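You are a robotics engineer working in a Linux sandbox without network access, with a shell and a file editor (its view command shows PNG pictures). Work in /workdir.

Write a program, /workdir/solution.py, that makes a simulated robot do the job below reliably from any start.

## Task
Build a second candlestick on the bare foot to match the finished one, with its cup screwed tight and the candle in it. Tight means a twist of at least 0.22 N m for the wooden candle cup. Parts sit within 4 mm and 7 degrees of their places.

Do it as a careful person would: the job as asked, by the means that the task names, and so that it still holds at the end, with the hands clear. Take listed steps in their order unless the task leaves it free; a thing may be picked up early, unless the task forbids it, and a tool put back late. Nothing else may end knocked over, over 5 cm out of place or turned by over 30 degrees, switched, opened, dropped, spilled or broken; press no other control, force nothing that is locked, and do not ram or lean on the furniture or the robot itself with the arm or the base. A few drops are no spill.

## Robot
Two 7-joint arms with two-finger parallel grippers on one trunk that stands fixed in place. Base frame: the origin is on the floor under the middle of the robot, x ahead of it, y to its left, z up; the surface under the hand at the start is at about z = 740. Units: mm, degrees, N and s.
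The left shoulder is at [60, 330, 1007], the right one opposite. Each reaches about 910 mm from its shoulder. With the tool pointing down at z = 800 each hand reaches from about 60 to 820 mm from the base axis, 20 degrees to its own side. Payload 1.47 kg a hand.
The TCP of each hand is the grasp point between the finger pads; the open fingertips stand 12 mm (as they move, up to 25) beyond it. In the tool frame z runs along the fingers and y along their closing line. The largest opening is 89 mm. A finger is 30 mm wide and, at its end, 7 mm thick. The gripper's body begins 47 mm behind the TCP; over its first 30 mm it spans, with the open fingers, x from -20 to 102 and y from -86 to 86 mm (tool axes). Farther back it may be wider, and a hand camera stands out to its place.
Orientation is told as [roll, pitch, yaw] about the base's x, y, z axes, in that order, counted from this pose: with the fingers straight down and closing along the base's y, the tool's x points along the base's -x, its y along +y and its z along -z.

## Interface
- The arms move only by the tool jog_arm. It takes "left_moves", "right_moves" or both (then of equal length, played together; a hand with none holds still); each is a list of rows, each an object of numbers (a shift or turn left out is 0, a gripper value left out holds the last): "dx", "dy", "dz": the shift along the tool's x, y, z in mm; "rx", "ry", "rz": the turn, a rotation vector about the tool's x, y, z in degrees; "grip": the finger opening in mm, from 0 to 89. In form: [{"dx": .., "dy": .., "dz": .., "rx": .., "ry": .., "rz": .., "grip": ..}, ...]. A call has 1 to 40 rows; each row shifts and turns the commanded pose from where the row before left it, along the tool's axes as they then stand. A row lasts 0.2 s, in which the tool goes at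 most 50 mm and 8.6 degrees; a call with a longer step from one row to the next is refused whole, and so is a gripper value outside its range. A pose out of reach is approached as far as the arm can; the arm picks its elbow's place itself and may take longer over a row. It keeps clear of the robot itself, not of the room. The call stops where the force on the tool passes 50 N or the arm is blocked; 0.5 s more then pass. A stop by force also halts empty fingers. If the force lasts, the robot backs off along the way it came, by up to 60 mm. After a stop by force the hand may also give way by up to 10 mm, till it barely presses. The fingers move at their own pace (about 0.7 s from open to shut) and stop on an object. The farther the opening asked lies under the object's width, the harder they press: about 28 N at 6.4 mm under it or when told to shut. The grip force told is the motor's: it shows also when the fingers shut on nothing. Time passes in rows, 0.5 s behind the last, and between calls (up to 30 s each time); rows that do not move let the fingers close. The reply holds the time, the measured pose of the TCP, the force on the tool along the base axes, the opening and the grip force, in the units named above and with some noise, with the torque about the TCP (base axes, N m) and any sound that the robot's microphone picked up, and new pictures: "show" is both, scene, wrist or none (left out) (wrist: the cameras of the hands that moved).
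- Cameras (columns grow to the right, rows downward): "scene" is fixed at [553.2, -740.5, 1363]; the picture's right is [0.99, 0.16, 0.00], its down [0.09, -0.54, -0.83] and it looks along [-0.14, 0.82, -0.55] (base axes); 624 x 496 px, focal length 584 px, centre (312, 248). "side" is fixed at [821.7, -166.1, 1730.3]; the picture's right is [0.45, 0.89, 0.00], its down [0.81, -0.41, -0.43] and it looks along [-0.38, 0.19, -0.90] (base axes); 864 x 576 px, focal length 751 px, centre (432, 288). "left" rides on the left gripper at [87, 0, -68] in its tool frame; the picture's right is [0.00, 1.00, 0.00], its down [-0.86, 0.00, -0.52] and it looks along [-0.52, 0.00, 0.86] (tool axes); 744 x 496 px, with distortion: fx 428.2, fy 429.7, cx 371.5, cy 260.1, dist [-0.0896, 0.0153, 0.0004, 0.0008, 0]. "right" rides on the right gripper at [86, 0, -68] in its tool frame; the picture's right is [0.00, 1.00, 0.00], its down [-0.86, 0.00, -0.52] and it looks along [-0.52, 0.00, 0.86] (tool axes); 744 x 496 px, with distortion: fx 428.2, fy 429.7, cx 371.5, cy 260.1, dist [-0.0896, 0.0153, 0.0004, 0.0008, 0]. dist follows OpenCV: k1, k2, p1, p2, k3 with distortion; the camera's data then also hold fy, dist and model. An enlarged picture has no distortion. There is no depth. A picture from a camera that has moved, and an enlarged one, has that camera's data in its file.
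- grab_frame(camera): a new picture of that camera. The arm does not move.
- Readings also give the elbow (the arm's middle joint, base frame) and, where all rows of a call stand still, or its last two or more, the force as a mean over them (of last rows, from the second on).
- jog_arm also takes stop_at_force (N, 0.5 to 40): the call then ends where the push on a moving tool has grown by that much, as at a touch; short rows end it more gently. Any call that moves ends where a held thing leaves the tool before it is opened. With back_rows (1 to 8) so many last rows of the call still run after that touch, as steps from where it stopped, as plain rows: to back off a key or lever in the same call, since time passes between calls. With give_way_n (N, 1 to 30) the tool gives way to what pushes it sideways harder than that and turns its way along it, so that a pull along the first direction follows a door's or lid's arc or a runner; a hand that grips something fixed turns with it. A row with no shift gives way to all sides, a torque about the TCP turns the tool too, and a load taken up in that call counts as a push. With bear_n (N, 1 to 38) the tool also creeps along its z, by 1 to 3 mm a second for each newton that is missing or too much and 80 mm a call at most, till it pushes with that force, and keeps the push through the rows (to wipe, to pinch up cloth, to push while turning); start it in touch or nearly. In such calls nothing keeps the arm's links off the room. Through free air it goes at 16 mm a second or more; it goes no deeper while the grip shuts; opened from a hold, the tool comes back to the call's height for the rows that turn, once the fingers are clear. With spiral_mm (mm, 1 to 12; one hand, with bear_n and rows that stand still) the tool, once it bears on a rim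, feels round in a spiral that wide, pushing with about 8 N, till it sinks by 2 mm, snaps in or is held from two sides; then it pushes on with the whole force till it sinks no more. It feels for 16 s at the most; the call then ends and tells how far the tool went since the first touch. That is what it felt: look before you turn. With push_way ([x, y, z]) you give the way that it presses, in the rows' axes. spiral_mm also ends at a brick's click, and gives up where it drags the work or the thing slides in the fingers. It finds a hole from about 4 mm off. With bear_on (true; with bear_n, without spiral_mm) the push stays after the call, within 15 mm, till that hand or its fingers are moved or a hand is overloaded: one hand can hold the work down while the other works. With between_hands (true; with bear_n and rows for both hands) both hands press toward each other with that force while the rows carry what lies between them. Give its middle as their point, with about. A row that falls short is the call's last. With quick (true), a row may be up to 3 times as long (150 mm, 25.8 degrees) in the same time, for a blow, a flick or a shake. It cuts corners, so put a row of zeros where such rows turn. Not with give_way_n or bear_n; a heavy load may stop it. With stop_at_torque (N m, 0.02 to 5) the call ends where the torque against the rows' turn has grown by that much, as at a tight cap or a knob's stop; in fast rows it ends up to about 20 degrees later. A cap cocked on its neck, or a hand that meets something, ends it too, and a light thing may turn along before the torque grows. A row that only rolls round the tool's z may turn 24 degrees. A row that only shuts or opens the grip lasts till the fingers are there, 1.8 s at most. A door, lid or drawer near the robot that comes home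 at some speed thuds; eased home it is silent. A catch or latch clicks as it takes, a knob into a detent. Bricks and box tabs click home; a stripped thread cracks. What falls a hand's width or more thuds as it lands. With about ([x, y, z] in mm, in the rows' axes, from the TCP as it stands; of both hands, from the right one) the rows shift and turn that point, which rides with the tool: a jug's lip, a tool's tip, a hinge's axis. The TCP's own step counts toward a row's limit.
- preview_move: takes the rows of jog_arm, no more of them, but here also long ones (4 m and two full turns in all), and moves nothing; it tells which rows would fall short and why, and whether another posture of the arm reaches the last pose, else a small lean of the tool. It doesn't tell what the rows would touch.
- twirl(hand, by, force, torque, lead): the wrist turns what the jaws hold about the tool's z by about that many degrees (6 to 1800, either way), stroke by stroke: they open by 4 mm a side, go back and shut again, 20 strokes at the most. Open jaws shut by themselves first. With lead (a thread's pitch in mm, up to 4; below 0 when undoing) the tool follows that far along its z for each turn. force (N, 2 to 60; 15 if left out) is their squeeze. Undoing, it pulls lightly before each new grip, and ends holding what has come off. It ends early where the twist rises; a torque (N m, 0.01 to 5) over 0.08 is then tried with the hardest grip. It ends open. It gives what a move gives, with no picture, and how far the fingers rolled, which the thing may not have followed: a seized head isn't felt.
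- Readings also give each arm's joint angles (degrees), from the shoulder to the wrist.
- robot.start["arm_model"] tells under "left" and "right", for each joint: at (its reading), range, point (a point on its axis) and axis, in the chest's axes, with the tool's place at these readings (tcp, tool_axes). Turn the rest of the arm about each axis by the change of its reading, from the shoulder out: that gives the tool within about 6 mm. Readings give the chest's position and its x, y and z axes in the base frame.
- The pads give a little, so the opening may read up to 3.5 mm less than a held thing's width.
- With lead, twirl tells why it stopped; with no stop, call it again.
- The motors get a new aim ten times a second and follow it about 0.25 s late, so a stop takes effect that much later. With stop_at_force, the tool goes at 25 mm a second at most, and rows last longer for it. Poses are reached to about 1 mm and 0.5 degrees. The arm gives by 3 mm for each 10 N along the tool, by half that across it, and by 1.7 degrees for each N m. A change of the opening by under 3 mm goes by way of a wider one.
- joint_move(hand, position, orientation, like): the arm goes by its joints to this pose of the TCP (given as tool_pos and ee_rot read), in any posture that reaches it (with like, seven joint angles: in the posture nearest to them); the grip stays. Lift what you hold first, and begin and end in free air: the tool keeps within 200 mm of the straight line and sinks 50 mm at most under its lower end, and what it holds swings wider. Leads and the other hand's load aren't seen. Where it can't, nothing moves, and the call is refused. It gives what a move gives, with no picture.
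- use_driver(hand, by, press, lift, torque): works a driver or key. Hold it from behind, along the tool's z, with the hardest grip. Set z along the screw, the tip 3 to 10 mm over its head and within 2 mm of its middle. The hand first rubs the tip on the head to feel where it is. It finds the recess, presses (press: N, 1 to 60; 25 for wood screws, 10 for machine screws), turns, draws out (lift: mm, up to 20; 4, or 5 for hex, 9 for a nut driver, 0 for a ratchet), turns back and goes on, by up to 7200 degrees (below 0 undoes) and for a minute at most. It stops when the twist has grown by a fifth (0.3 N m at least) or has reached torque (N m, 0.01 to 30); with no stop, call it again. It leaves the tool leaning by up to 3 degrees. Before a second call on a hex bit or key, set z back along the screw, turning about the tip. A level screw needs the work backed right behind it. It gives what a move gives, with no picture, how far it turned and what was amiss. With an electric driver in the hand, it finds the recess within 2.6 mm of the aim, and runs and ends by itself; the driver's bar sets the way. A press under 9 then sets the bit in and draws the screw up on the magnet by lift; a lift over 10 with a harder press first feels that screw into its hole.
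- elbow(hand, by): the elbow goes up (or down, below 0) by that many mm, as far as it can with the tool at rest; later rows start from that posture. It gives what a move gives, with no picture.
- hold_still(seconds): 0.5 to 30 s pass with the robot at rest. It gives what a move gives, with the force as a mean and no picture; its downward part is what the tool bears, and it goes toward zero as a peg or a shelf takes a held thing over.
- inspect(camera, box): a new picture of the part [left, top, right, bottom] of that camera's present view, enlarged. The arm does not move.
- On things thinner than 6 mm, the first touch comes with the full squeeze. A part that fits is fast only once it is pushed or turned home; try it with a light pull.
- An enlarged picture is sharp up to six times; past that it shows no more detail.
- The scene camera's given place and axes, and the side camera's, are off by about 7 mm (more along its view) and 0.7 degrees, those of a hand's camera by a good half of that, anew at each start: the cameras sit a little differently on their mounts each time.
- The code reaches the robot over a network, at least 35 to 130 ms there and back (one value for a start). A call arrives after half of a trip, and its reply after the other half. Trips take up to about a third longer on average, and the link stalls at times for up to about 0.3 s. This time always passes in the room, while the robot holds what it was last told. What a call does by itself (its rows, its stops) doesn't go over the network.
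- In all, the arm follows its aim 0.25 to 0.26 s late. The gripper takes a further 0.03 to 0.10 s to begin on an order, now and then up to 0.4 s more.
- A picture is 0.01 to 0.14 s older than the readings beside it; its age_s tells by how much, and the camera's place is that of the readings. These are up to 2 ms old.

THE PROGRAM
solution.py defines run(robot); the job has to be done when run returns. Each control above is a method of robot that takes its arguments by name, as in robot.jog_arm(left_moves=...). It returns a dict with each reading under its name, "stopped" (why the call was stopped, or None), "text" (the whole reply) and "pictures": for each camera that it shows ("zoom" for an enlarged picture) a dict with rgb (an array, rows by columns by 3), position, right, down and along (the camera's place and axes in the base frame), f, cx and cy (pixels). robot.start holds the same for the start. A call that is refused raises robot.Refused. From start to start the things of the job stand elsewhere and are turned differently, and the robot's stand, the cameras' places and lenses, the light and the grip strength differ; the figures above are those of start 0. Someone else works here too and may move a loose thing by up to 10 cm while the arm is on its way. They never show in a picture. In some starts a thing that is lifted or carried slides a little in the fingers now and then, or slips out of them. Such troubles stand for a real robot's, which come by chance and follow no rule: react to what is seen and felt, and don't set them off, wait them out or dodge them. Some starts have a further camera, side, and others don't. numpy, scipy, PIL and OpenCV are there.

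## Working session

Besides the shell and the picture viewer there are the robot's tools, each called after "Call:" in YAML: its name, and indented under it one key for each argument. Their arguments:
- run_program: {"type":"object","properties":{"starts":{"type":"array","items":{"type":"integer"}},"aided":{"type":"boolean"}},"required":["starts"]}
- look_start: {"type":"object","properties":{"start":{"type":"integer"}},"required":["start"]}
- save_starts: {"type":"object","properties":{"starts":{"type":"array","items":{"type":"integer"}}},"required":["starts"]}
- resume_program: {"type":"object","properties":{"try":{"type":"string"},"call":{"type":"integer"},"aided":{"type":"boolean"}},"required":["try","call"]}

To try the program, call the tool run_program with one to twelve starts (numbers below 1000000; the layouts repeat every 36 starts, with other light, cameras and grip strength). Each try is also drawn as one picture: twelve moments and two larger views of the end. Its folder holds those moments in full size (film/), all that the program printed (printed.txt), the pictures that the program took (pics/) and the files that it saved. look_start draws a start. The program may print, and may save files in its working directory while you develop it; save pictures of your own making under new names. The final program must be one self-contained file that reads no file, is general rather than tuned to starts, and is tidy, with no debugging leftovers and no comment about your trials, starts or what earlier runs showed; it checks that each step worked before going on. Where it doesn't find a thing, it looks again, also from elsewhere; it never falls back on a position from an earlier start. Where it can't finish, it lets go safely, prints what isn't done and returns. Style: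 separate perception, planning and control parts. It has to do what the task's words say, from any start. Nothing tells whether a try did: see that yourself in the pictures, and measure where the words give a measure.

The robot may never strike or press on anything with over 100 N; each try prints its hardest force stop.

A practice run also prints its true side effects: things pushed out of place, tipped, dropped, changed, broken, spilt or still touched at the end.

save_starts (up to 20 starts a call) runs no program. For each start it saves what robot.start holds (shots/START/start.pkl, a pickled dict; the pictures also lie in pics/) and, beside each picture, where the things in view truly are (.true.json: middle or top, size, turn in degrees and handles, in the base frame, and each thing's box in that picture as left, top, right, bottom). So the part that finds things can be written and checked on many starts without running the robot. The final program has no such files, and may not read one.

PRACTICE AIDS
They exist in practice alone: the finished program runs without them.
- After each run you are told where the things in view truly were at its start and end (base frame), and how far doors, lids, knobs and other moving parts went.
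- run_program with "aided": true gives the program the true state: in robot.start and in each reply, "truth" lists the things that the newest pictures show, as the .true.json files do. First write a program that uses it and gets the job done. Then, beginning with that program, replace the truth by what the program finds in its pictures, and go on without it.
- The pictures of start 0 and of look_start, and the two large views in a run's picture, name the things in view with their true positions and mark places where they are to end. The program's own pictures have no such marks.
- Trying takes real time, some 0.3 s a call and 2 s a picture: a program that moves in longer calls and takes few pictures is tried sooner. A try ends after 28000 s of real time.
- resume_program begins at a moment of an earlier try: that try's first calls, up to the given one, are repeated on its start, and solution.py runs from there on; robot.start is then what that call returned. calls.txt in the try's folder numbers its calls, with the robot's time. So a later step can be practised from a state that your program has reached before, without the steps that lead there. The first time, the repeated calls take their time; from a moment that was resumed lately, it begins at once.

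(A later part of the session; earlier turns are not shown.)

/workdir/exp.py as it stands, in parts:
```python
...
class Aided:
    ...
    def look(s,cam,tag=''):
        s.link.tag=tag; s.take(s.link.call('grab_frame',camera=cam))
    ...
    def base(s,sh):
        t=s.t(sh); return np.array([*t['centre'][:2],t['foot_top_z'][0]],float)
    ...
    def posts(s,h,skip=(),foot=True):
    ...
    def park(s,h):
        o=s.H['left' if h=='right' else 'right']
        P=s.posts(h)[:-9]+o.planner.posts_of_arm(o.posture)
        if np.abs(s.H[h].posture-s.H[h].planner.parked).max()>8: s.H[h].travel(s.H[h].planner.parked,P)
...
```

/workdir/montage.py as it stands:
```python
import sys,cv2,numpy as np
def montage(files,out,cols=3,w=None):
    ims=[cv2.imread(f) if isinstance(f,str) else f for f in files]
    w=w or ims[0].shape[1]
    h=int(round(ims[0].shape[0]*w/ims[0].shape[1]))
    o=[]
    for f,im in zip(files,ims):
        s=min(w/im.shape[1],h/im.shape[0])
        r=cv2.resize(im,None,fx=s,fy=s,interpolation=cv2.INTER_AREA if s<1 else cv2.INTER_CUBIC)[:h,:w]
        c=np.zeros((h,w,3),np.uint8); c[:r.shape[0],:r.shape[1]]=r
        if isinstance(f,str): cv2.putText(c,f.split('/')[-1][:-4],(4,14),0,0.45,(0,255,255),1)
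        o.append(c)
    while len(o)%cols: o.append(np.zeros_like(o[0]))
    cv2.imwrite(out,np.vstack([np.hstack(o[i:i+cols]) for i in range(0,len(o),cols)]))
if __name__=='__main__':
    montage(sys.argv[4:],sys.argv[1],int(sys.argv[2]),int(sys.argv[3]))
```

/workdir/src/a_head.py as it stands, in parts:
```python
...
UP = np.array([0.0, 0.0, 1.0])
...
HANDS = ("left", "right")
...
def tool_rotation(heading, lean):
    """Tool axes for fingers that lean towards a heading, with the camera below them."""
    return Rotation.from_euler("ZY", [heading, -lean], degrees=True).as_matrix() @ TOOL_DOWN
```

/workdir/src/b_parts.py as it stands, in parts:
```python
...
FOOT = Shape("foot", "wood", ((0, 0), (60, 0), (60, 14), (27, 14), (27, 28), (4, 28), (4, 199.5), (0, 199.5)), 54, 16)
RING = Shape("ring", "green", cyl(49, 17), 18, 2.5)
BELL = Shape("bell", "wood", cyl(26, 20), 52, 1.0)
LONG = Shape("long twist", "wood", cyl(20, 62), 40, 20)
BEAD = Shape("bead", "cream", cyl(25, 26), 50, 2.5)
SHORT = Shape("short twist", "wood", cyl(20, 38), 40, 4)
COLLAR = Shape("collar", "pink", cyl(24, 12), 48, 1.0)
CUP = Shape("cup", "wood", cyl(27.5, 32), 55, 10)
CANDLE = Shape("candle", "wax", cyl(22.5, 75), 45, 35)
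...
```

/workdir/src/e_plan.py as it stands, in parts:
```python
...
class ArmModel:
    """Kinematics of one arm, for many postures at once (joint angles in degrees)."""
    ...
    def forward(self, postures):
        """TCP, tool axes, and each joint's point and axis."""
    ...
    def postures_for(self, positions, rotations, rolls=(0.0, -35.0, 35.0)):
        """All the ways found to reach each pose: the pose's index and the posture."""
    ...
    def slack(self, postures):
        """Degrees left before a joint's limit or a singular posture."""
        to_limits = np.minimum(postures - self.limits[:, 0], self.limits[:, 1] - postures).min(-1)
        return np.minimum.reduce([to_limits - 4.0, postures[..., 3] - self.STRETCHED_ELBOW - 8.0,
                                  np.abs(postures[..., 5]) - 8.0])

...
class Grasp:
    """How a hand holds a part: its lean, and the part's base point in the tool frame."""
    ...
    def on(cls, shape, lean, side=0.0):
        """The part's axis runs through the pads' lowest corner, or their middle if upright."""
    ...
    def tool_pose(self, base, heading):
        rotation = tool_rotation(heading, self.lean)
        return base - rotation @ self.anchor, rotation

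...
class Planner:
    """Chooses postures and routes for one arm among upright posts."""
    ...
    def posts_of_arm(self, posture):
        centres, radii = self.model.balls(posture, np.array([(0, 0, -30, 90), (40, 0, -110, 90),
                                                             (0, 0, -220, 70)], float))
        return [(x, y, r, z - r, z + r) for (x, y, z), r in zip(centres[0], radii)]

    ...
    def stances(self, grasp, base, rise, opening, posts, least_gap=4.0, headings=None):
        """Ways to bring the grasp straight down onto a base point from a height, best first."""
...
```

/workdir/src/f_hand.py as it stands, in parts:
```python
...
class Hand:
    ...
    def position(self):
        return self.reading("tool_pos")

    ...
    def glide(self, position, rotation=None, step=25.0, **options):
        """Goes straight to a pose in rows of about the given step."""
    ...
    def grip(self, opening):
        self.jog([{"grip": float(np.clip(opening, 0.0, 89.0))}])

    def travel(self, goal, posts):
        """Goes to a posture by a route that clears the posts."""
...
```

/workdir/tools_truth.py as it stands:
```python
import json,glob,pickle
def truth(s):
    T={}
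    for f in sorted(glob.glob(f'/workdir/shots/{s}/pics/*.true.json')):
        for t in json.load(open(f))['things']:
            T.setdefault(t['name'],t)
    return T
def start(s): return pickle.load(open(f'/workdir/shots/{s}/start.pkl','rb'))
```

View /workdir/my/z.png

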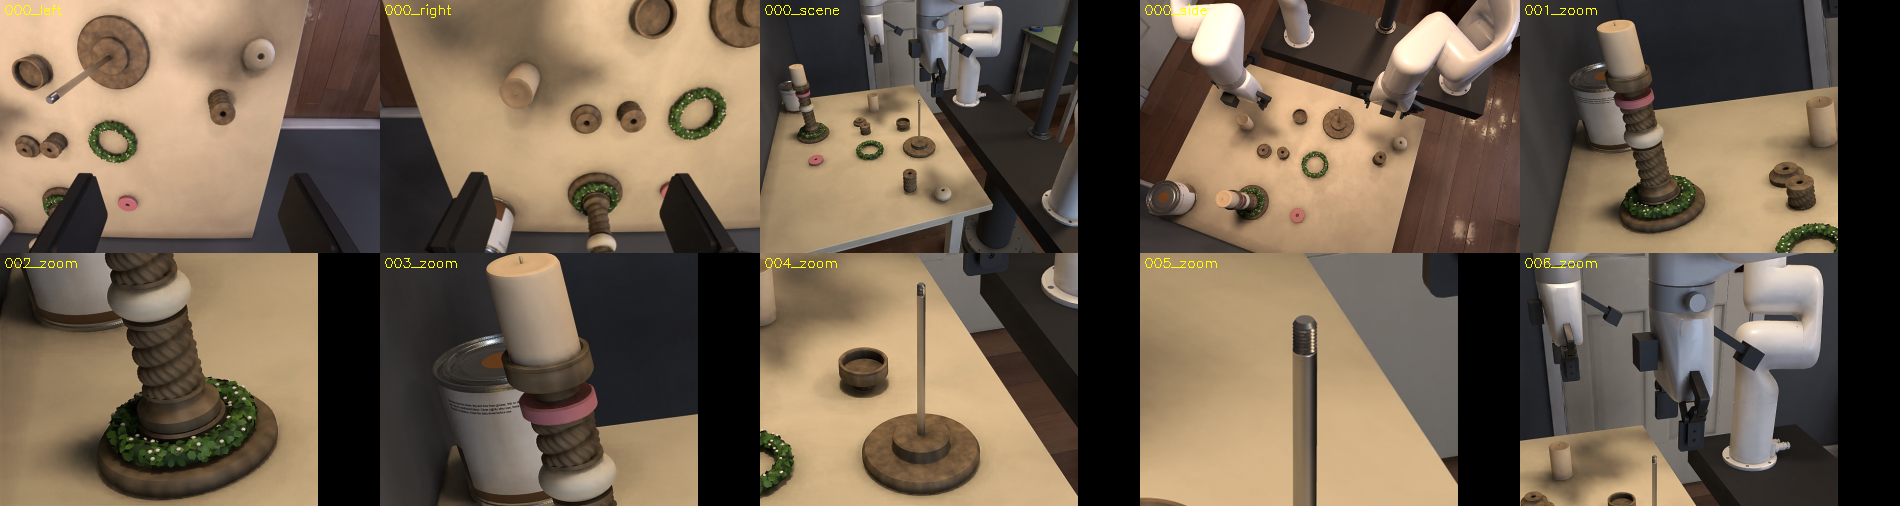

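```bash
cd /workdir && cat > t_view.py <<'E'
exec(''.join(open(f'/workdir/src/{f}.py').read() for f in ('a_head','b_parts','e_plan')))
from tools_truth import *
np.set_printoptions(precision=0,suppress=True,linewidth=170)
A=np.array([[*start(s)['left_tool_pos'],*start(s)['right_tool_pos'],*start(s)['left_ee_rot'],*start(s)['right_ee_rot']] for s in range(36)])
print(A.min(0),A.max(0),sep='\n')
F=np.array([truth(s)['finished candlestick']['centre'] for s in range(36) if 'finished candlestick' in truth(s)]); print(len(F),F.min(0),F.max(0))
st=start(0)
for h in HANDS:
    M=ArmModel(st['arm_model'][h],np.array(st['chest position']))
    for head in (0,20,90,160,180,200,270,340):
        R=tool_rotation(head*M.side,-31); p=np.array([540,M.side*150,1260])-R@[87,0,-68]
        i,q=M.postures_for(p[None],R[None],rolls=(0.,))
        print(h,head,p,[(a,int(b)) for a,b in zip(q,M.slack(q))])
    p,R,_,_=M.forward(Planner(M).parked); print('parked',p,R[0].T.round(2).tolist())
E
python3 t_view.py
```

```text
[ 374.   51.  988.  372. -333.  991.    0.   -0.    0.    0.   -0.   -0.]
[ 488.  366. 1095.  577.  -49. 1096.    0.    0.    0.    0.    0.    0.]
12 [ 698. -250.  881.] [898.   0. 881.]
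left 0 [ 580.  150. 1157.] []
left 20 [ 577.  164. 1157.] []
left 90 [ 540.  190. 1157.] [(array([  2.,   1.,   0.,  90.,  31.,  88., -89.]), 58)]
left 160 [ 503.  164. 1157.] [(array([ 21., -24.,   0., 121.,  -0.,  52.,   1.]), 43)]
left 180 [ 500.  150. 1157.] [(array([ 28., -21.,   0., 118., -17.,  56.,  34.]), 48), (array([  31.,    9.,    0.,   75.,  164.,  -70., -147.]), 7)]
left 200 [ 503.  136. 1157.] [(array([ 34., -14.,   0., 109., -27.,  68.,  61.]), 59), (array([  37.,   19.,    0.,   63.,  154.,  -81., -123.]), 10)]
left 270 [ 540.  110. 1157.] [(array([ 38.,  36.,   0.,  38., -29., 123., 115.]), 6)]
left 340 [ 577.  136. 1157.] []
parked [[ 324.  453. 1093.]] [[-0.09, -1.0, -0.0], [-1.0, 0.09, 0.0], [-0.0, 0.0, -1.0]]
right 0 [ 580. -150. 1157.] []
right 20 [ 577. -164. 1157.] []
right 90 [ 540. -190. 1157.] [(array([  2.,   1.,   0.,  90.,  31.,  88., -89.]), 58)]
right 160 [ 503. -164. 1157.] [(array([ 21., -24.,   0., 121.,  -1.,  52.,   1.]), 43)]
right 180 [ 500. -150. 1157.] [(array([ 28., -21.,   0., 118., -17.,  56.,  34.]), 48), (array([  31.,    9.,    0.,   75.,  164.,  -70., -147.]), 7)]
right 200 [ 503. -136. 1157.] [(array([ 34., -14.,   0., 109., -27.,  68.,  61.]), 59), (array([  37.,   19.,    0.,   63.,  154.,  -81., -123.]), 10)]
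right 270 [ 540. -110. 1157.] [(array([ 38.,  36.,   0.,  38., -29., 123., 115.]), 6)]
right 340 [ 577. -136. 1157.] []
parked [[ 324. -453. 1093.]] [[-0.09, 1.0, 0.0], [1.0, 0.09, 0.0], [0.0, 0.0, -1.0]]
```

```bash
cd /workdir && cat > exp3.py <<'E'
def run(robot):
    A=Aided(robot)
    unknown=[(650,0,520,740,1030)]
    for h in HANDS:
        H=A.H[h]
        if H.position[2]<1130: H.glide(np.r_[H.position[:2],1130],step=40)
    def others(h): o=A.H['left' if h=='right' else 'right']; return o.planner.posts_of_arm(o.posture)
    for h in HANDS:
        try: A.H[h].travel(A.H[h].planner.parked,unknown+others(h))
        except Setback as e: print(h,e)
    A.look('side','parked'); A.look('scene','parked')
    for h in HANDS:
        H=A.H[h]
        for i,q in enumerate(([12,-32,0,108,0,100,-165],[2,1,0,90,31,88,-89],[28,-21,0,118,-17,56,34],[36,10,0,80,-29,100,115],[22,12,0,72,0,92,22])):
            t=A.link.readings['t']
            H.travel(np.array(q,float),unknown+others(h)); A.look(h,f'survey {i}')
            if i==0: print(h,i,H.position,round(A.link.readings['t']-t,1))
        H.travel(H.planner.parked,unknown+others(h))
    last=None
    for sh in (FOOT,RING,BELL,LONG,BEAD,SHORT,COLLAR,CUP,CANDLE):
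        best=None
        for h in HANDS:
            if sh is FOOT: g=Grasp.on(BELL,50); g.anchor=g.anchor+tool_rotation(0,50).T@[70,0,0]
            elif sh in (CUP,): g=Grasp.on(BELL,50); g.anchor=g.anchor+tool_rotation(0,50).T@[25,0,0]
            else: g=Grasp.on(sh,40,1 if sh is RING else 0)
            S=A.H[h].planner.stances(g,A.base(sh)+UP*(30 if sh in (FOOT,CUP) else 0),100,g.gape,A.posts(h,[sh]))
            if S and (best is None or S[0].cost<best[0]): best=(S[0].cost,h,g,S[0])
        if best is None: print('no',sh.name); continue
        _,h,g,a=best; H=A.H[h]
        try:
            A.park('left' if h=='right' else 'right'); H.grip(g.gape); H.travel(a.top,A.posts(h))
        except Setback as e: print(sh.name,e); continue
        A.look(h,'top '+sh.name); p0=H.position
        p,R=g.tool_pose(A.base(sh),a.heading)
        H.glide(p+UP*(60 if sh is CANDLE else 40),R,stop_at_force=10); A.look(h,'hover '+sh.name)
        H.glide(p0,R)
    pickle.dump(A.link.log,open('log.pkl','wb'))
    print('t',A.link.readings['t'])
E
cat src/a_head.py src/b_parts.py src/e_plan.py src/f_hand.py exp.py exp3.py > solution.py; df -h /workdir | tail -1
```

```text
/dev/vda        252G  2.0G   80G   3% /
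```

Call:
run_program:
  starts: [2,9,15,17,20,22,31,34]
  aided: true

```text
start 2: the program crashed; ended at 55 s after 47 calls; force stops 0; side effects: none; picture: runs/017_start2/film.png
truly, at the start (base frame, mm): candlestick foot middle [669.0, 156.0, 840.0], turned 40.0 degrees; boxwood ring middle [862.0, 243.0, 748.0], turned 18.0 degrees; turned bell middle [605.0, -56.0, 750.0], turned 56.0 degrees; long twist middle [695.0, 318.0, 771.0], turned -113.0 degrees; wooden bead middle [688.0, -81.0, 753.0], turned -72.0 degrees; short twist middle [823.0, 82.0, 759.0], turned -135.0 degrees; wooden collar middle [686.0, 415.0, 746.0], turned 125.0 degrees; small pillar candle middle [825.0, -74.0, 777.0], turned -25.0 degrees; wooden candle cup middle [618.0, -197.0, 756.0], turned -170.0 degrees
truly, at the end (base frame, mm): candlestick foot middle [669.0, 156.0, 840.0], turned 40.0 degrees; boxwood ring middle [862.0, 243.0, 748.0], turned 18.0 degrees; turned bell middle [605.0, -56.0, 750.0], turned 56.0 degrees; long twist middle [695.0, 318.0, 771.0], turned -113.0 degrees; wooden bead middle [688.0, -81.0, 753.0], turned -72.0 degrees; short twist middle [823.0, 82.0, 759.0], turned -135.0 degrees; wooden collar middle [686.0, 415.0, 746.0], turned 125.0 degrees; small pillar candle middle [825.0, -74.0, 777.0], turned -25.0 degrees; wooden candle cup middle [618.0, -197.0, 756.0], turned -170.0 degrees
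left 0 [ 349.6  268.4 1200.7] 2.7
right 0 [ 349.4 -267.8 1200.9] 2.5
Traceback (most recent call last):
  File "solution.py", line 586, in run
    if sh is FOOT: g=Grasp.on(BELL,50); g.anchor=g.anchor+tool_rotation(0,50).T@[70,0,0]
                                                 ^^^^^^^^
AttributeError: 'NoneType' object has no attribute 'anchor'

start 9: the program crashed; ended at 57 s after 48 calls; force stops 0; side effects: none; picture: runs/017_start9/film.png
truly, at the start (base frame, mm): candlestick foot middle [613.0, -12.0, 840.0], turned 21.0 degrees; boxwood ring middle [832.0, 1.0, 748.0], turned 34.0 degrees; turned bell middle [405.0, 2.0, 750.0], turned -172.0 degrees; long twist middle [861.0, 117.0, 771.0], turned -81.0 degrees; wooden bead middle [670.0, 265.0, 753.0], turned 73.0 degrees; short twist middle [511.0, 88.0, 759.0], turned 66.0 degrees; wooden collar middle [675.0, 140.0, 746.0], turned -126.0 degrees; small pillar candle middle [406.0, -165.0, 777.0], turned -60.0 degrees; wooden candle cup middle [635.0, -248.0, 756.0], turned -46.0 degrees; finished candlestick middle [776.0, -210.0, 881.0], turned -135.0 degrees; wood stain tin middle [656.0, -430.0, 799.0], turned -115.0 degrees
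truly, at the end (base frame, mm): candlestick foot middle [613.0, -12.0, 840.0], turned 21.0 degrees; boxwood ring middle [832.0, 1.0, 748.0], turned 34.0 degrees; turned bell middle [405.0, 2.0, 750.0], turned -172.0 degrees; long twist middle [861.0, 117.0, 771.0], turned -81.0 degrees; wooden bead middle [670.0, 265.0, 753.0], turned 73.0 degrees; short twist middle [511.0, 88.0, 759.0], turned 66.0 degrees; wooden collar middle [675.0, 140.0, 746.0], turned -126.0 degrees; small pillar candle middle [406.0, -165.0, 777.0], turned -60.0 degrees; wooden candle cup middle [635.0, -248.0, 756.0], turned -46.0 degrees; wood stain tin middle [656.0, -430.0, 799.0], turned -115.0 degrees
left 0 [ 349.   267.9 1200.9] 2.8
right 0 [ 349.7 -268.5 1200.3] 2.4
Traceback (most recent call last):
  File "solution.py", line 586, in run
    if sh is FOOT: g=Grasp.on(BELL,50); g.anchor=g.anchor+tool_rotation(0,50).T@[70,0,0]
                                                 ^^^^^^^^
AttributeError: 'NoneType' object has no attribute 'anchor'

start 15: the program crashed; ended at 60 s after 47 calls; force stops 0; side effects: none; picture: runs/017_start15/film.png
truly, at the start (base frame, mm): candlestick foot middle [607.0, -45.0, 840.0], turned -20.0 degrees; boxwood ring middle [781.0, 38.0, 748.0], turned -178.0 degrees; turned bell middle [454.0, -140.0, 750.0], turned 118.0 degrees; long twist middle [784.0, 181.0, 771.0], turned 30.0 degrees; wooden bead middle [648.0, 207.0, 753.0], turned 0.0 degrees; short twist middle [693.0, -173.0, 759.0], turned -85.0 degrees; wooden collar middle [506.0, 186.0, 746.0], turned -101.0 degrees; small pillar candle middle [668.0, -271.0, 777.0], turned -54.0 degrees; wooden candle cup middle [550.0, -220.0, 756.0], turned 115.0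 degrees; finished candlestick middle [898.0, -150.0, 881.0], turned -90.0 degrees
truly, at the end (base frame, mm): candlestick foot middle [607.0, -45.0, 840.0], turned -20.0 degrees; boxwood ring middle [781.0, 38.0, 748.0], turned -178.0 degrees; turned bell middle [454.0, -140.0, 750.0], turned 118.0 degrees; long twist middle [784.0, 181.0, 771.0], turned 30.0 degrees; wooden bead middle [648.0, 207.0, 753.0], turned 0.0 degrees; short twist middle [693.0, -173.0, 759.0], turned -85.0 degrees; wooden collar middle [506.0, 186.0, 746.0], turned -101.0 degrees; small pillar candle middle [668.0, -271.0, 777.0], turned -54.0 degrees; wooden candle cup middle [550.0, -220.0, 756.0], turned 115.0 degrees
left 0 [ 349.2  268.9 1200.7] 3.5
right 0 [ 349.7 -267.2 1200. ] 2.5
Traceback (most recent call last):
  File "solution.py", line 586, in run
    if sh is FOOT: g=Grasp.on(BELL,50); g.anchor=g.anchor+tool_rotation(0,50).T@[70,0,0]
                                                 ^^^^^^^^
AttributeError: 'NoneType' object has no attribute 'anchor'

start 17: the program crashed; ended at 56 s after 46 calls; force stops 0; side effects: none; picture: runs/017_start17/film.png
truly, at the start (base frame, mm): candlestick foot middle [652.0, 143.0, 840.0], turned 87.0 degrees; boxwood ring middle [813.0, 176.0, 748.0], turned -111.0 degrees; turned bell middle [562.0, -119.0, 750.0], turned -169.0 degrees; long twist middle [741.0, 313.0, 771.0], turned 24.0 degrees; wooden bead middle [600.0, -7.0, 753.0], turned -29.0 degrees; short twist middle [797.0, -184.0, 759.0], turned -58.0 degrees; wooden collar middle [638.0, 306.0, 746.0], turned -110.0 degrees; small pillar candle middle [805.0, 34.0, 777.0], turned -34.0 degrees; wooden candle cup middle [602.0, -231.0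, 756.0], turned -48.0 degrees
truly, at the end (base frame, mm): candlestick foot middle [652.0, 143.0, 840.0], turned 87.0 degrees; boxwood ring middle [813.0, 176.0, 748.0], turned -111.0 degrees; turned bell middle [562.0, -119.0, 750.0], turned -169.0 degrees; long twist middle [741.0, 313.0, 771.0], turned 24.0 degrees; wooden bead middle [600.0, -7.0, 753.0], turned -29.0 degrees; short twist middle [797.0, -184.0, 759.0], turned -58.0 degrees; wooden collar middle [638.0, 306.0, 746.0], turned -110.0 degrees; small pillar candle middle [805.0, 34.0, 777.0], turned -34.0 degrees; wooden candle cup middle [602.0, -231.0, 756.0], turned -48.0 degrees
left 0 [ 349.8  268.1 1200.6] 2.7
right 0 [ 349.5 -268.4 1200.4] 3.3
Traceback (most recent call last):
  File "solution.py", line 586, in run
    if sh is FOOT: g=Grasp.on(BELL,50); g.anchor=g.anchor+tool_rotation(0,50).T@[70,0,0]
                                                 ^^^^^^^^
AttributeError: 'NoneType' object has no attribute 'anchor'

start 20: the program crashed; ended at 57 s after 49 calls; force stops 0; side effects: none; picture: runs/017_start20/film.png
truly, at the start (base frame, mm): candlestick foot middle [449.0, 46.0, 840.0], turned 75.0 degrees; boxwood ring middle [637.0, 366.0, 748.0], turned 121.0 degrees; turned bell middle [720.0, -195.0, 750.0], turned -76.0 degrees; long twist middle [721.0, 7.0, 771.0], turned 14.0 degrees; wooden bead middle [476.0, -203.0, 753.0], turned -82.0 degrees; short twist middle [639.0, -152.0, 759.0], turned -59.0 degrees; wooden collar middle [749.0, 160.0, 746.0], turned 105.0 degrees; small pillar candle middle [571.0, 110.0, 777.0], turned -55.0 degrees; wooden candle cup middle [610.0, -58.0, 756.0], turned -94.0 degrees
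truly, at the end (base frame, mm): candlestick foot middle [449.0, 46.0, 840.0], turned 75.0 degrees; boxwood ring middle [637.0, 366.0, 748.0], turned 121.0 degrees; turned bell middle [720.0, -195.0, 750.0], turned -76.0 degrees; long twist middle [721.0, 7.0, 771.0], turned 14.0 degrees; wooden bead middle [476.0, -203.0, 753.0], turned -82.0 degrees; short twist middle [639.0, -152.0, 759.0], turned -59.0 degrees; wooden collar middle [749.0, 160.0, 746.0], turned 105.0 degrees; small pillar candle middle [571.0, 110.0, 777.0], turned -55.0 degrees; wooden candle cup middle [610.0, -58.0, 756.0], turned -94.0 degrees
left 0 [ 349.6  267.7 1201. ] 2.7
right 0 [ 349.7 -268.7 1200.7] 2.5
Traceback (most recent call last):
  File "solution.py", line 586, in run
    if sh is FOOT: g=Grasp.on(BELL,50); g.anchor=g.anchor+tool_rotation(0,50).T@[70,0,0]
                                                 ^^^^^^^^
AttributeError: 'NoneType' object has no attribute 'anchor'

start 22: the program crashed; ended at 55 s after 47 calls; force stops 0; side effects: none; picture: runs/017_start22/film.png
truly, at the start (base frame, mm): candlestick foot middle [737.0, 139.0, 840.0], turned 33.0 degrees; boxwood ring middle [453.0, -7.0, 748.0], turned 178.0 degrees; turned bell middle [729.0, -170.0, 750.0], turned -4.0 degrees; long twist middle [473.0, 101.0, 771.0], turned -65.0 degrees; wooden bead middle [615.0, -32.0, 753.0], turned -40.0 degrees; short twist middle [554.0, -240.0, 759.0], turned 102.0 degrees; wooden collar middle [558.0, 216.0, 746.0], turned 59.0 degrees; small pillar candle middle [739.0, -70.0, 777.0], turned -130.0 degrees; wooden candle cup middle [501.0, -144.0, 756.0], turned -174.0 degrees
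truly, at the end (base frame, mm): candlestick foot middle [737.0, 139.0, 840.0], turned 33.0 degrees; boxwood ring middle [453.0, -7.0, 748.0], turned 178.0 degrees; turned bell middle [729.0, -170.0, 750.0], turned -4.0 degrees; long twist middle [473.0, 101.0, 771.0], turned -65.0 degrees; wooden bead middle [615.0, -32.0, 753.0], turned -40.0 degrees; short twist middle [554.0, -240.0, 759.0], turned 102.0 degrees; wooden collar middle [558.0, 216.0, 746.0], turned 59.0 degrees; small pillar candle middle [739.0, -70.0, 777.0], turned -130.0 degrees; wooden candle cup middle [501.0, -144.0, 756.0], turned -174.0 degrees
left 0 [ 349.   268.  1200.3] 2.9
right 0 [ 349.3 -268.1 1201. ] 2.5
Traceback (most recent call last):
  File "solution.py", line 586, in run
    if sh is FOOT: g=Grasp.on(BELL,50); g.anchor=g.anchor+tool_rotation(0,50).T@[70,0,0]
                                                 ^^^^^^^^
AttributeError: 'NoneType' object has no attribute 'anchor'

start 31: the program crashed; ended at 58 s after 48 calls; force stops 0; side effects: none; picture: runs/017_start31/film.png
truly, at the start (base frame, mm): candlestick foot middle [679.0, -89.0, 840.0], turned -99.0 degrees; boxwood ring middle [798.0, 157.0, 748.0], turned 94.0 degrees; turned bell middle [536.0, 72.0, 750.0], turned -135.0 degrees; long twist middle [689.0, 145.0, 771.0], turned 166.0 degrees; wooden bead middle [621.0, 73.0, 753.0], turned -174.0 degrees; short twist middle [882.0, -44.0, 759.0], turned 135.0 degrees; wooden collar middle [609.0, 173.0, 746.0], turned -114.0 degrees; small pillar candle middle [758.0, -292.0, 777.0], turned -12.0 degrees; wooden candle cup middle [667.0, -283.0, 756.0], turned 49.0 degrees
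truly, at the end (base frame, mm): candlestick foot middle [679.0, -89.0, 840.0], turned -99.0 degrees; boxwood ring middle [798.0, 157.0, 748.0], turned 94.0 degrees; turned bell middle [536.0, 72.0, 750.0], turned -135.0 degrees; long twist middle [689.0, 145.0, 771.0], turned 166.0 degrees; wooden bead middle [621.0, 73.0, 753.0], turned -174.0 degrees; short twist middle [882.0, -44.0, 759.0], turned 135.0 degrees; wooden collar middle [609.0, 173.0, 746.0], turned -114.0 degrees; small pillar candle middle [758.0, -292.0, 777.0], turned -12.0 degrees; wooden candle cup middle [667.0, -283.0, 756.0], turned 49.0 degrees
left 0 [ 349.7  269.  1200. ] 3.4
right 0 [ 349.7 -268.1 1200. ] 2.5
Traceback (most recent call last):
  File "solution.py", line 586, in run
    if sh is FOOT: g=Grasp.on(BELL,50); g.anchor=g.anchor+tool_rotation(0,50).T@[70,0,0]
                                                 ^^^^^^^^
AttributeError: 'NoneType' object has no attribute 'anchor'

start 34: the program crashed; ended at 56 s after 47 calls; force stops 0; side effects: none; picture: runs/017_start34/film.png
truly, at the start (base frame, mm): candlestick foot middle [291.0, 39.0, 840.0], turned -25.0 degrees; boxwood ring middle [595.0, 172.0, 748.0], turned 50.0 degrees; turned bell middle [277.0, -330.0, 750.0], turned 21.0 degrees; long twist middle [288.0, 237.0, 771.0], turned 11.0 degrees; wooden bead middle [434.0, 115.0, 753.0], turned 67.0 degrees; short twist middle [470.0, -19.0, 759.0], turned -114.0 degrees; wooden collar middle [354.0, 327.0, 746.0], turned 38.0 degrees; small pillar candle middle [612.0, 15.0, 777.0], turned 172.0 degrees; wooden candle cup middle [505.0, -252.0, 756.0], turned -89.0 degrees; finished candlestick middle [698.0, -100.0, 881.0], turned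 -90.0 degrees; wood stain tin middle [768.0, -340.0, 799.0], turned -70.0 degrees
truly, at the end (base frame, mm): candlestick foot middle [291.0, 39.0, 840.0], turned -25.0 degrees; boxwood ring middle [595.0, 172.0, 748.0], turned 50.0 degrees; turned bell middle [277.0, -330.0, 750.0], turned 21.0 degrees; long twist middle [288.0, 237.0, 771.0], turned 11.0 degrees; wooden bead middle [434.0, 115.0, 753.0], turned 67.0 degrees; short twist middle [470.0, -19.0, 759.0], turned -114.0 degrees; wooden collar middle [354.0, 327.0, 746.0], turned 38.0 degrees; small pillar candle middle [612.0, 15.0, 777.0], turned 172.0 degrees; wooden candle cup middle [505.0, -252.0, 756.0], turned -89.0 degrees
left 0 [ 349.1  267.6 1200.2] 2.7
right 0 [ 349.7 -267.7 1200.5] 2.5
Traceback (most recent call last):
  File "solution.py", line 586, in run
    if sh is FOOT: g=Grasp.on(BELL,50); g.anchor=g.anchor+tool_rotation(0,50).T@[70,0,0]
                                                 ^^^^^^^^
AttributeError: 'NoneType' object has no attribute 'anchor'
```

```bash
cd /workdir; ls runs/017_start2 runs/017_start2/pics | head -60 | tr '\n' ' '; cat runs/017_start2/pics/004_*[te].json | head -c 1500; echo; head -20 runs/017_start2/calls.txt | cut -c1-200
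sed -i 's/g=Grasp.on(BELL,50); g.anchor=/g=Grasp.on(CANDLE,50); g.anchor=Grasp.on(BELL,40).anchor; g.anchor=/' exp3.py; cat src/a_head.py src/b_parts.py src/e_plan.py src/f_hand.py exp.py exp3.py > solution.py
```

```text
runs/017_start2: calls.txt film film.png pics printed.txt solution.py  runs/017_start2/pics: 000_left.json 000_left.png 000_right.json 000_right.png 000_scene.json 000_scene.png 000_side.json 000_side.png 012_side.json 012_side.png 013_scene.json 013_scene.png 016_left.json 016_left.png 020_left.json 020_left.png 023_left.json 023_left.png 027_left.json 027_left.png 031_left.json 031_left.png 038_right.json 038_right.png 042_right.json 042_right.png 045_right.json 045_right.png 049_right.json 049_right.png 053_right.json 053_right.png 
1 1.3 s jog_arm
2 2.3 s jog_arm
3 3.6 s joint_move
4 4.8 s joint_move
5 6.1 s joint_move
6 7.4 s joint_move
7 8.6 s joint_move
8 10.0 s joint_move
9 11.4 s joint_move
10 11.5 s grab_frame
11 11.6 s grab_frame
12 12.8 s joint_move
13 14.1 s joint_move
14 14.2 s grab_frame
15 15.7 s joint_move
16 17.2 s joint_move
17 17.3 s grab_frame
18 19.3 s joint_move
19 21.3 s joint_move
20 21.4 s grab_framecat: 'runs/017_start2/pics/004_*[te].json': No such file or directory
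```

Call:
run_program:
  starts: [1,12,19,32]
  aided: true

```text
start 1: the program ran to its end; ended at 182 s after 134 calls; force stops 0; side effects: none; picture: runs/018_start1/film.png
truly, at the start (base frame, mm): candlestick foot middle [633.0, 52.0, 840.0], turned 35.0 degrees; boxwood ring middle [387.0, -73.0, 748.0], turned -116.0 degrees; turned bell middle [451.0, -363.0, 750.0], turned -66.0 degrees; long twist middle [508.0, 42.0, 771.0], turned -20.0 degrees; wooden bead middle [556.0, 248.0, 753.0], turned -32.0 degrees; short twist middle [633.0, -155.0, 759.0], turned 159.0 degrees; wooden collar middle [378.0, 39.0, 746.0], turned -169.0 degrees; small pillar candle middle [428.0, -268.0, 777.0], turned 30.0 degrees; wooden candle cup middle [324.0, -189.0, 756.0], turned 92.0 degrees; finished candlestick middle [748.0, -150.0, 881.0], turned -90.0 degrees; wood stain tin middle [818.0, -390.0, 799.0], turned -70.0 degrees
truly, at the end (base frame, mm): candlestick foot middle [585.0, 91.0, 840.0], turned 36.0 degrees; boxwood ring middle [387.0, -73.0, 748.0], turned -116.0 degrees; turned bell middle [451.0, -363.0, 750.0], turned -66.0 degrees; long twist middle [508.0, 42.0, 771.0], turned -20.0 degrees; wooden bead middle [556.0, 248.0, 753.0], turned -32.0 degrees; short twist middle [633.0, -155.0, 759.0], turned 159.0 degrees; wooden collar middle [378.0, 39.0, 746.0], turned -169.0 degrees; small pillar candle middle [428.0, -268.0, 777.0], turned 30.0 degrees; wooden candle cup middle [324.0, -189.0, 756.0], turned 92.0 degrees; finished candlestick middle [748.0, -150.0, 881.0], turned -90.0 degrees; wood stain tin middle [818.0, -390.0, 799.0], turned -70.0 degrees
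left 0 [ 350.2  269.  1200.7] 3.6
right 0 [ 349.5 -268.4 1200.6] 2.4
t 182.1

start 12: the program ran to its end; ended at 164 s after 122 calls; force stops 0; side effects: none; picture: runs/018_start12/film.png
truly, at the start (base frame, mm): candlestick foot middle [699.0, -74.0, 840.0], turned -85.0 degrees; boxwood ring middle [833.0, 217.0, 748.0], turned -53.0 degrees; turned bell middle [599.0, -204.0, 750.0], turned 127.0 degrees; long twist middle [578.0, 53.0, 771.0], turned 60.0 degrees; wooden bead middle [715.0, 238.0, 753.0], turned 5.0 degrees; short twist middle [803.0, -7.0, 759.0], turned -92.0 degrees; wooden collar middle [680.0, 47.0, 746.0], turned -131.0 degrees; small pillar candle middle [770.0, -199.0, 777.0], turned 108.0 degrees; wooden candle cup middle [758.0, -297.0, 756.0], turned 122.0 degrees
truly, at the end (base frame, mm): candlestick foot middle [699.0, -74.0, 840.0], turned -85.0 degrees; boxwood ring middle [833.0, 217.0, 748.0], turned -53.0 degrees; turned bell middle [599.0, -204.0, 750.0], turned 127.0 degrees; long twist middle [578.0, 53.0, 771.0], turned 60.0 degrees; wooden bead middle [715.0, 238.0, 753.0], turned 5.0 degrees; short twist middle [803.0, -7.0, 759.0], turned -92.0 degrees; wooden collar middle [680.0, 47.0, 746.0], turned -131.0 degrees; small pillar candle middle [770.0, -199.0, 777.0], turned 108.0 degrees; wooden candle cup middle [758.0, -297.0, 756.0], turned 122.0 degrees; finished candlestick middle [998.0, -100.0, 881.0], turned -90.0 degrees; wood stain tin middle [1068.0, -340.0, 799.0], turned -70.0 degrees
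left 0 [ 349.2  268.  1200.8] 2.5
right 0 [ 349.6 -267.5 1200.5] 2.4
t 163.7

start 19: the program ran to its end; ended at 183 s after 132 calls; force stops 0; side effects: none; picture: runs/018_start19/film.png
truly, at the start (base frame, mm): candlestick foot middle [720.0, -298.0, 840.0], turned 116.0 degrees; boxwood ring middle [640.0, 15.0, 748.0], turned -111.0 degrees; turned bell middle [635.0, -147.0, 750.0], turned 178.0 degrees; long twist middle [630.0, 160.0, 771.0], turned 96.0 degrees; wooden bead middle [610.0, 283.0, 753.0], turned -117.0 degrees; short twist middle [747.0, 50.0, 759.0], turned -131.0 degrees; wooden collar middle [499.0, -88.0, 746.0], turned 131.0 degrees; small pillar candle middle [496.0, -305.0, 777.0], turned 142.0 degrees; wooden candle cup middle [447.0, 57.0, 756.0], turned -74.0 degrees
truly, at the end (base frame, mm): candlestick foot middle [720.0, -298.0, 840.0], turned 116.0 degrees; boxwood ring middle [640.0, 15.0, 748.0], turned -111.0 degrees; turned bell middle [635.0, -147.0, 750.0], turned 178.0 degrees; long twist middle [630.0, 160.0, 771.0], turned 96.0 degrees; wooden bead middle [610.0, 283.0, 753.0], turned -117.0 degrees; short twist middle [728.0, 124.0, 759.0], turned -131.0 degrees; wooden collar middle [499.0, -88.0, 746.0], turned 131.0 degrees; small pillar candle middle [496.0, -305.0, 777.0], turned 142.0 degrees; wooden candle cup middle [447.0, 57.0, 756.0], turned -74.0 degrees; finished candlestick middle [848.0, -100.0, 881.0], turned -90.0 degrees; wood stain tin middle [918.0, -340.0, 799.0], turned -70.0 degrees
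left 0 [ 349.1  268.7 1200.2] 3.4
right 0 [ 348.8 -267.9 1200.8] 2.5
t 183.3

start 32: the program ran to its end; ended at 173 s after 127 calls; force stops 0; side effects: none; picture: runs/018_start32/film.png
truly, at the start (base frame, mm): candlestick foot middle [698.0, 155.0, 840.0], turned 170.0 degrees; boxwood ring middle [511.0, 100.0, 748.0], turned 161.0 degrees; turned bell middle [627.0, -367.0, 750.0], turned 91.0 degrees; long twist middle [584.0, -272.0, 771.0], turned 76.0 degrees; wooden bead middle [494.0, -186.0, 753.0], turned -98.0 degrees; short twist middle [412.0, -198.0, 759.0], turned 149.0 degrees; wooden collar middle [634.0, -176.0, 746.0], turned -101.0 degrees; small pillar candle middle [609.0, -78.0, 777.0], turned -71.0 degrees; wooden candle cup middle [532.0, -368.0, 756.0], turned 17.0 degrees
truly, at the end (base frame, mm): candlestick foot middle [698.0, 155.0, 840.0], turned 170.0 degrees; boxwood ring middle [511.0, 100.0, 748.0], turned 161.0 degrees; turned bell middle [627.0, -367.0, 750.0], turned 91.0 degrees; long twist middle [584.0, -272.0, 771.0], turned 76.0 degrees; wooden bead middle [494.0, -186.0, 753.0], turned -98.0 degrees; short twist middle [412.0, -198.0, 759.0], turned 149.0 degrees; wooden collar middle [634.0, -176.0, 746.0], turned -101.0 degrees; small pillar candle middle [609.0, -78.0, 777.0], turned -71.0 degrees; wooden candle cup middle [532.0, -368.0, 756.0], turned 17.0 degrees; finished candlestick middle [848.0, -200.0, 881.0], turned -90.0 degrees
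left 0 [ 349.6  268.  1200.4] 2.7
right 0 [ 349.4 -268.  1201.3] 2.5
t 173.1
```

```bash
cd /workdir
cat runs/017_start2/pics/016_left.json | head -c 700; echo
cat > t_rect.py <<'E'
import pickle,cv2,numpy as np
from devlib import proj
from montage import montage
def projn(c,P):
    d=P-c['position']; z=d@c['along']; x,y=d@c['right']/z,d@c['down']/z
    k1,k2,p1,p2,k3=c['dist']; r2=x*x+y*y; g=1+k1*r2+k2*r2*r2
    return c['cx']+c['f']*(x*g+2*p1*x*y+p2*(r2+2*x*x)),c['cy']+c['fy']*(y*g+p1*(r2+2*y*y)+2*p2*x*y)
def rect(c,b,w,h0,h1,k):
    a=b-c['position']; a[2]=0; a/=np.linalg.norm(a); s=np.cross(a,[0,0,1])
    X,Z=np.meshgrid(np.arange(-w,w,1/k),np.arange(h1,h0,-1/k))
    u,v=projn(c,b+X[...,None]*s+Z[...,None]*[0,0,1.])
    im=cv2.remap(c['rgb'][...,::-1],u.astype('f4'),v.astype('f4'),cv2.INTER_CUBIC)
    im=(255*(im/255.)**0.7).astype('u1').copy()
    for z in range(0,int(h1),10): cv2.line(im,(0,int((h1-z)*k)),(20,int((h1-z)*k)),(0,255,255),1)
    return im
if __name__=='__main__':
    ims=[]
    L=pickle.load(open('runs/014_start3/log.pkl','rb'))
    N={'ring':'boxwood ring','bell':'turned bell','long twist':'long twist','bead':'wooden bead','short twist':'short twist','collar':'wooden collar','cup':'wooden candle cup','candle':'small pillar candle','foot':'candlestick foot'}
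    def add(L,tag,w=34):
        t,r=[x for x in L if x[0]==tag][-1]; n=N[tag.split(' ',1)[1]]
        T=[x for x in r['truth'] if x['name']==n][0]
        ims.append(rect(list(r['pictures'].values())[0],np.array([*T['centre'][:2],740.]),w,-0.3*w,1.7*w,238/w))
    for n in ('bell','bead','short twist','collar'): add(L,'low '+n)
    add(L,'low ring',60)
    L=pickle.load(open('runs/018_start12/log.pkl','rb'))
    add(L,'hover cup'); add(L,'hover candle',50); add(L,'hover foot',66)
    montage(ims,'my/rect.png',4,476)
E
python3 t_rect.py
```

```text
{"position": [259.6, 265.1, 1263.3], "right": [-0.0553, 0.9983, -0.0172], "down": [0.8188, 0.0552, 0.5715], "along": [0.5715, 0.0175, -0.8204], "f": 428.2, "cx": 371.5, "cy": 260.1, "fy": 429.7, "dist": [-0.0896, 0.0153, 0.0004, 0.0008, 0], "model": "radial", "age_s": 0.033}
```

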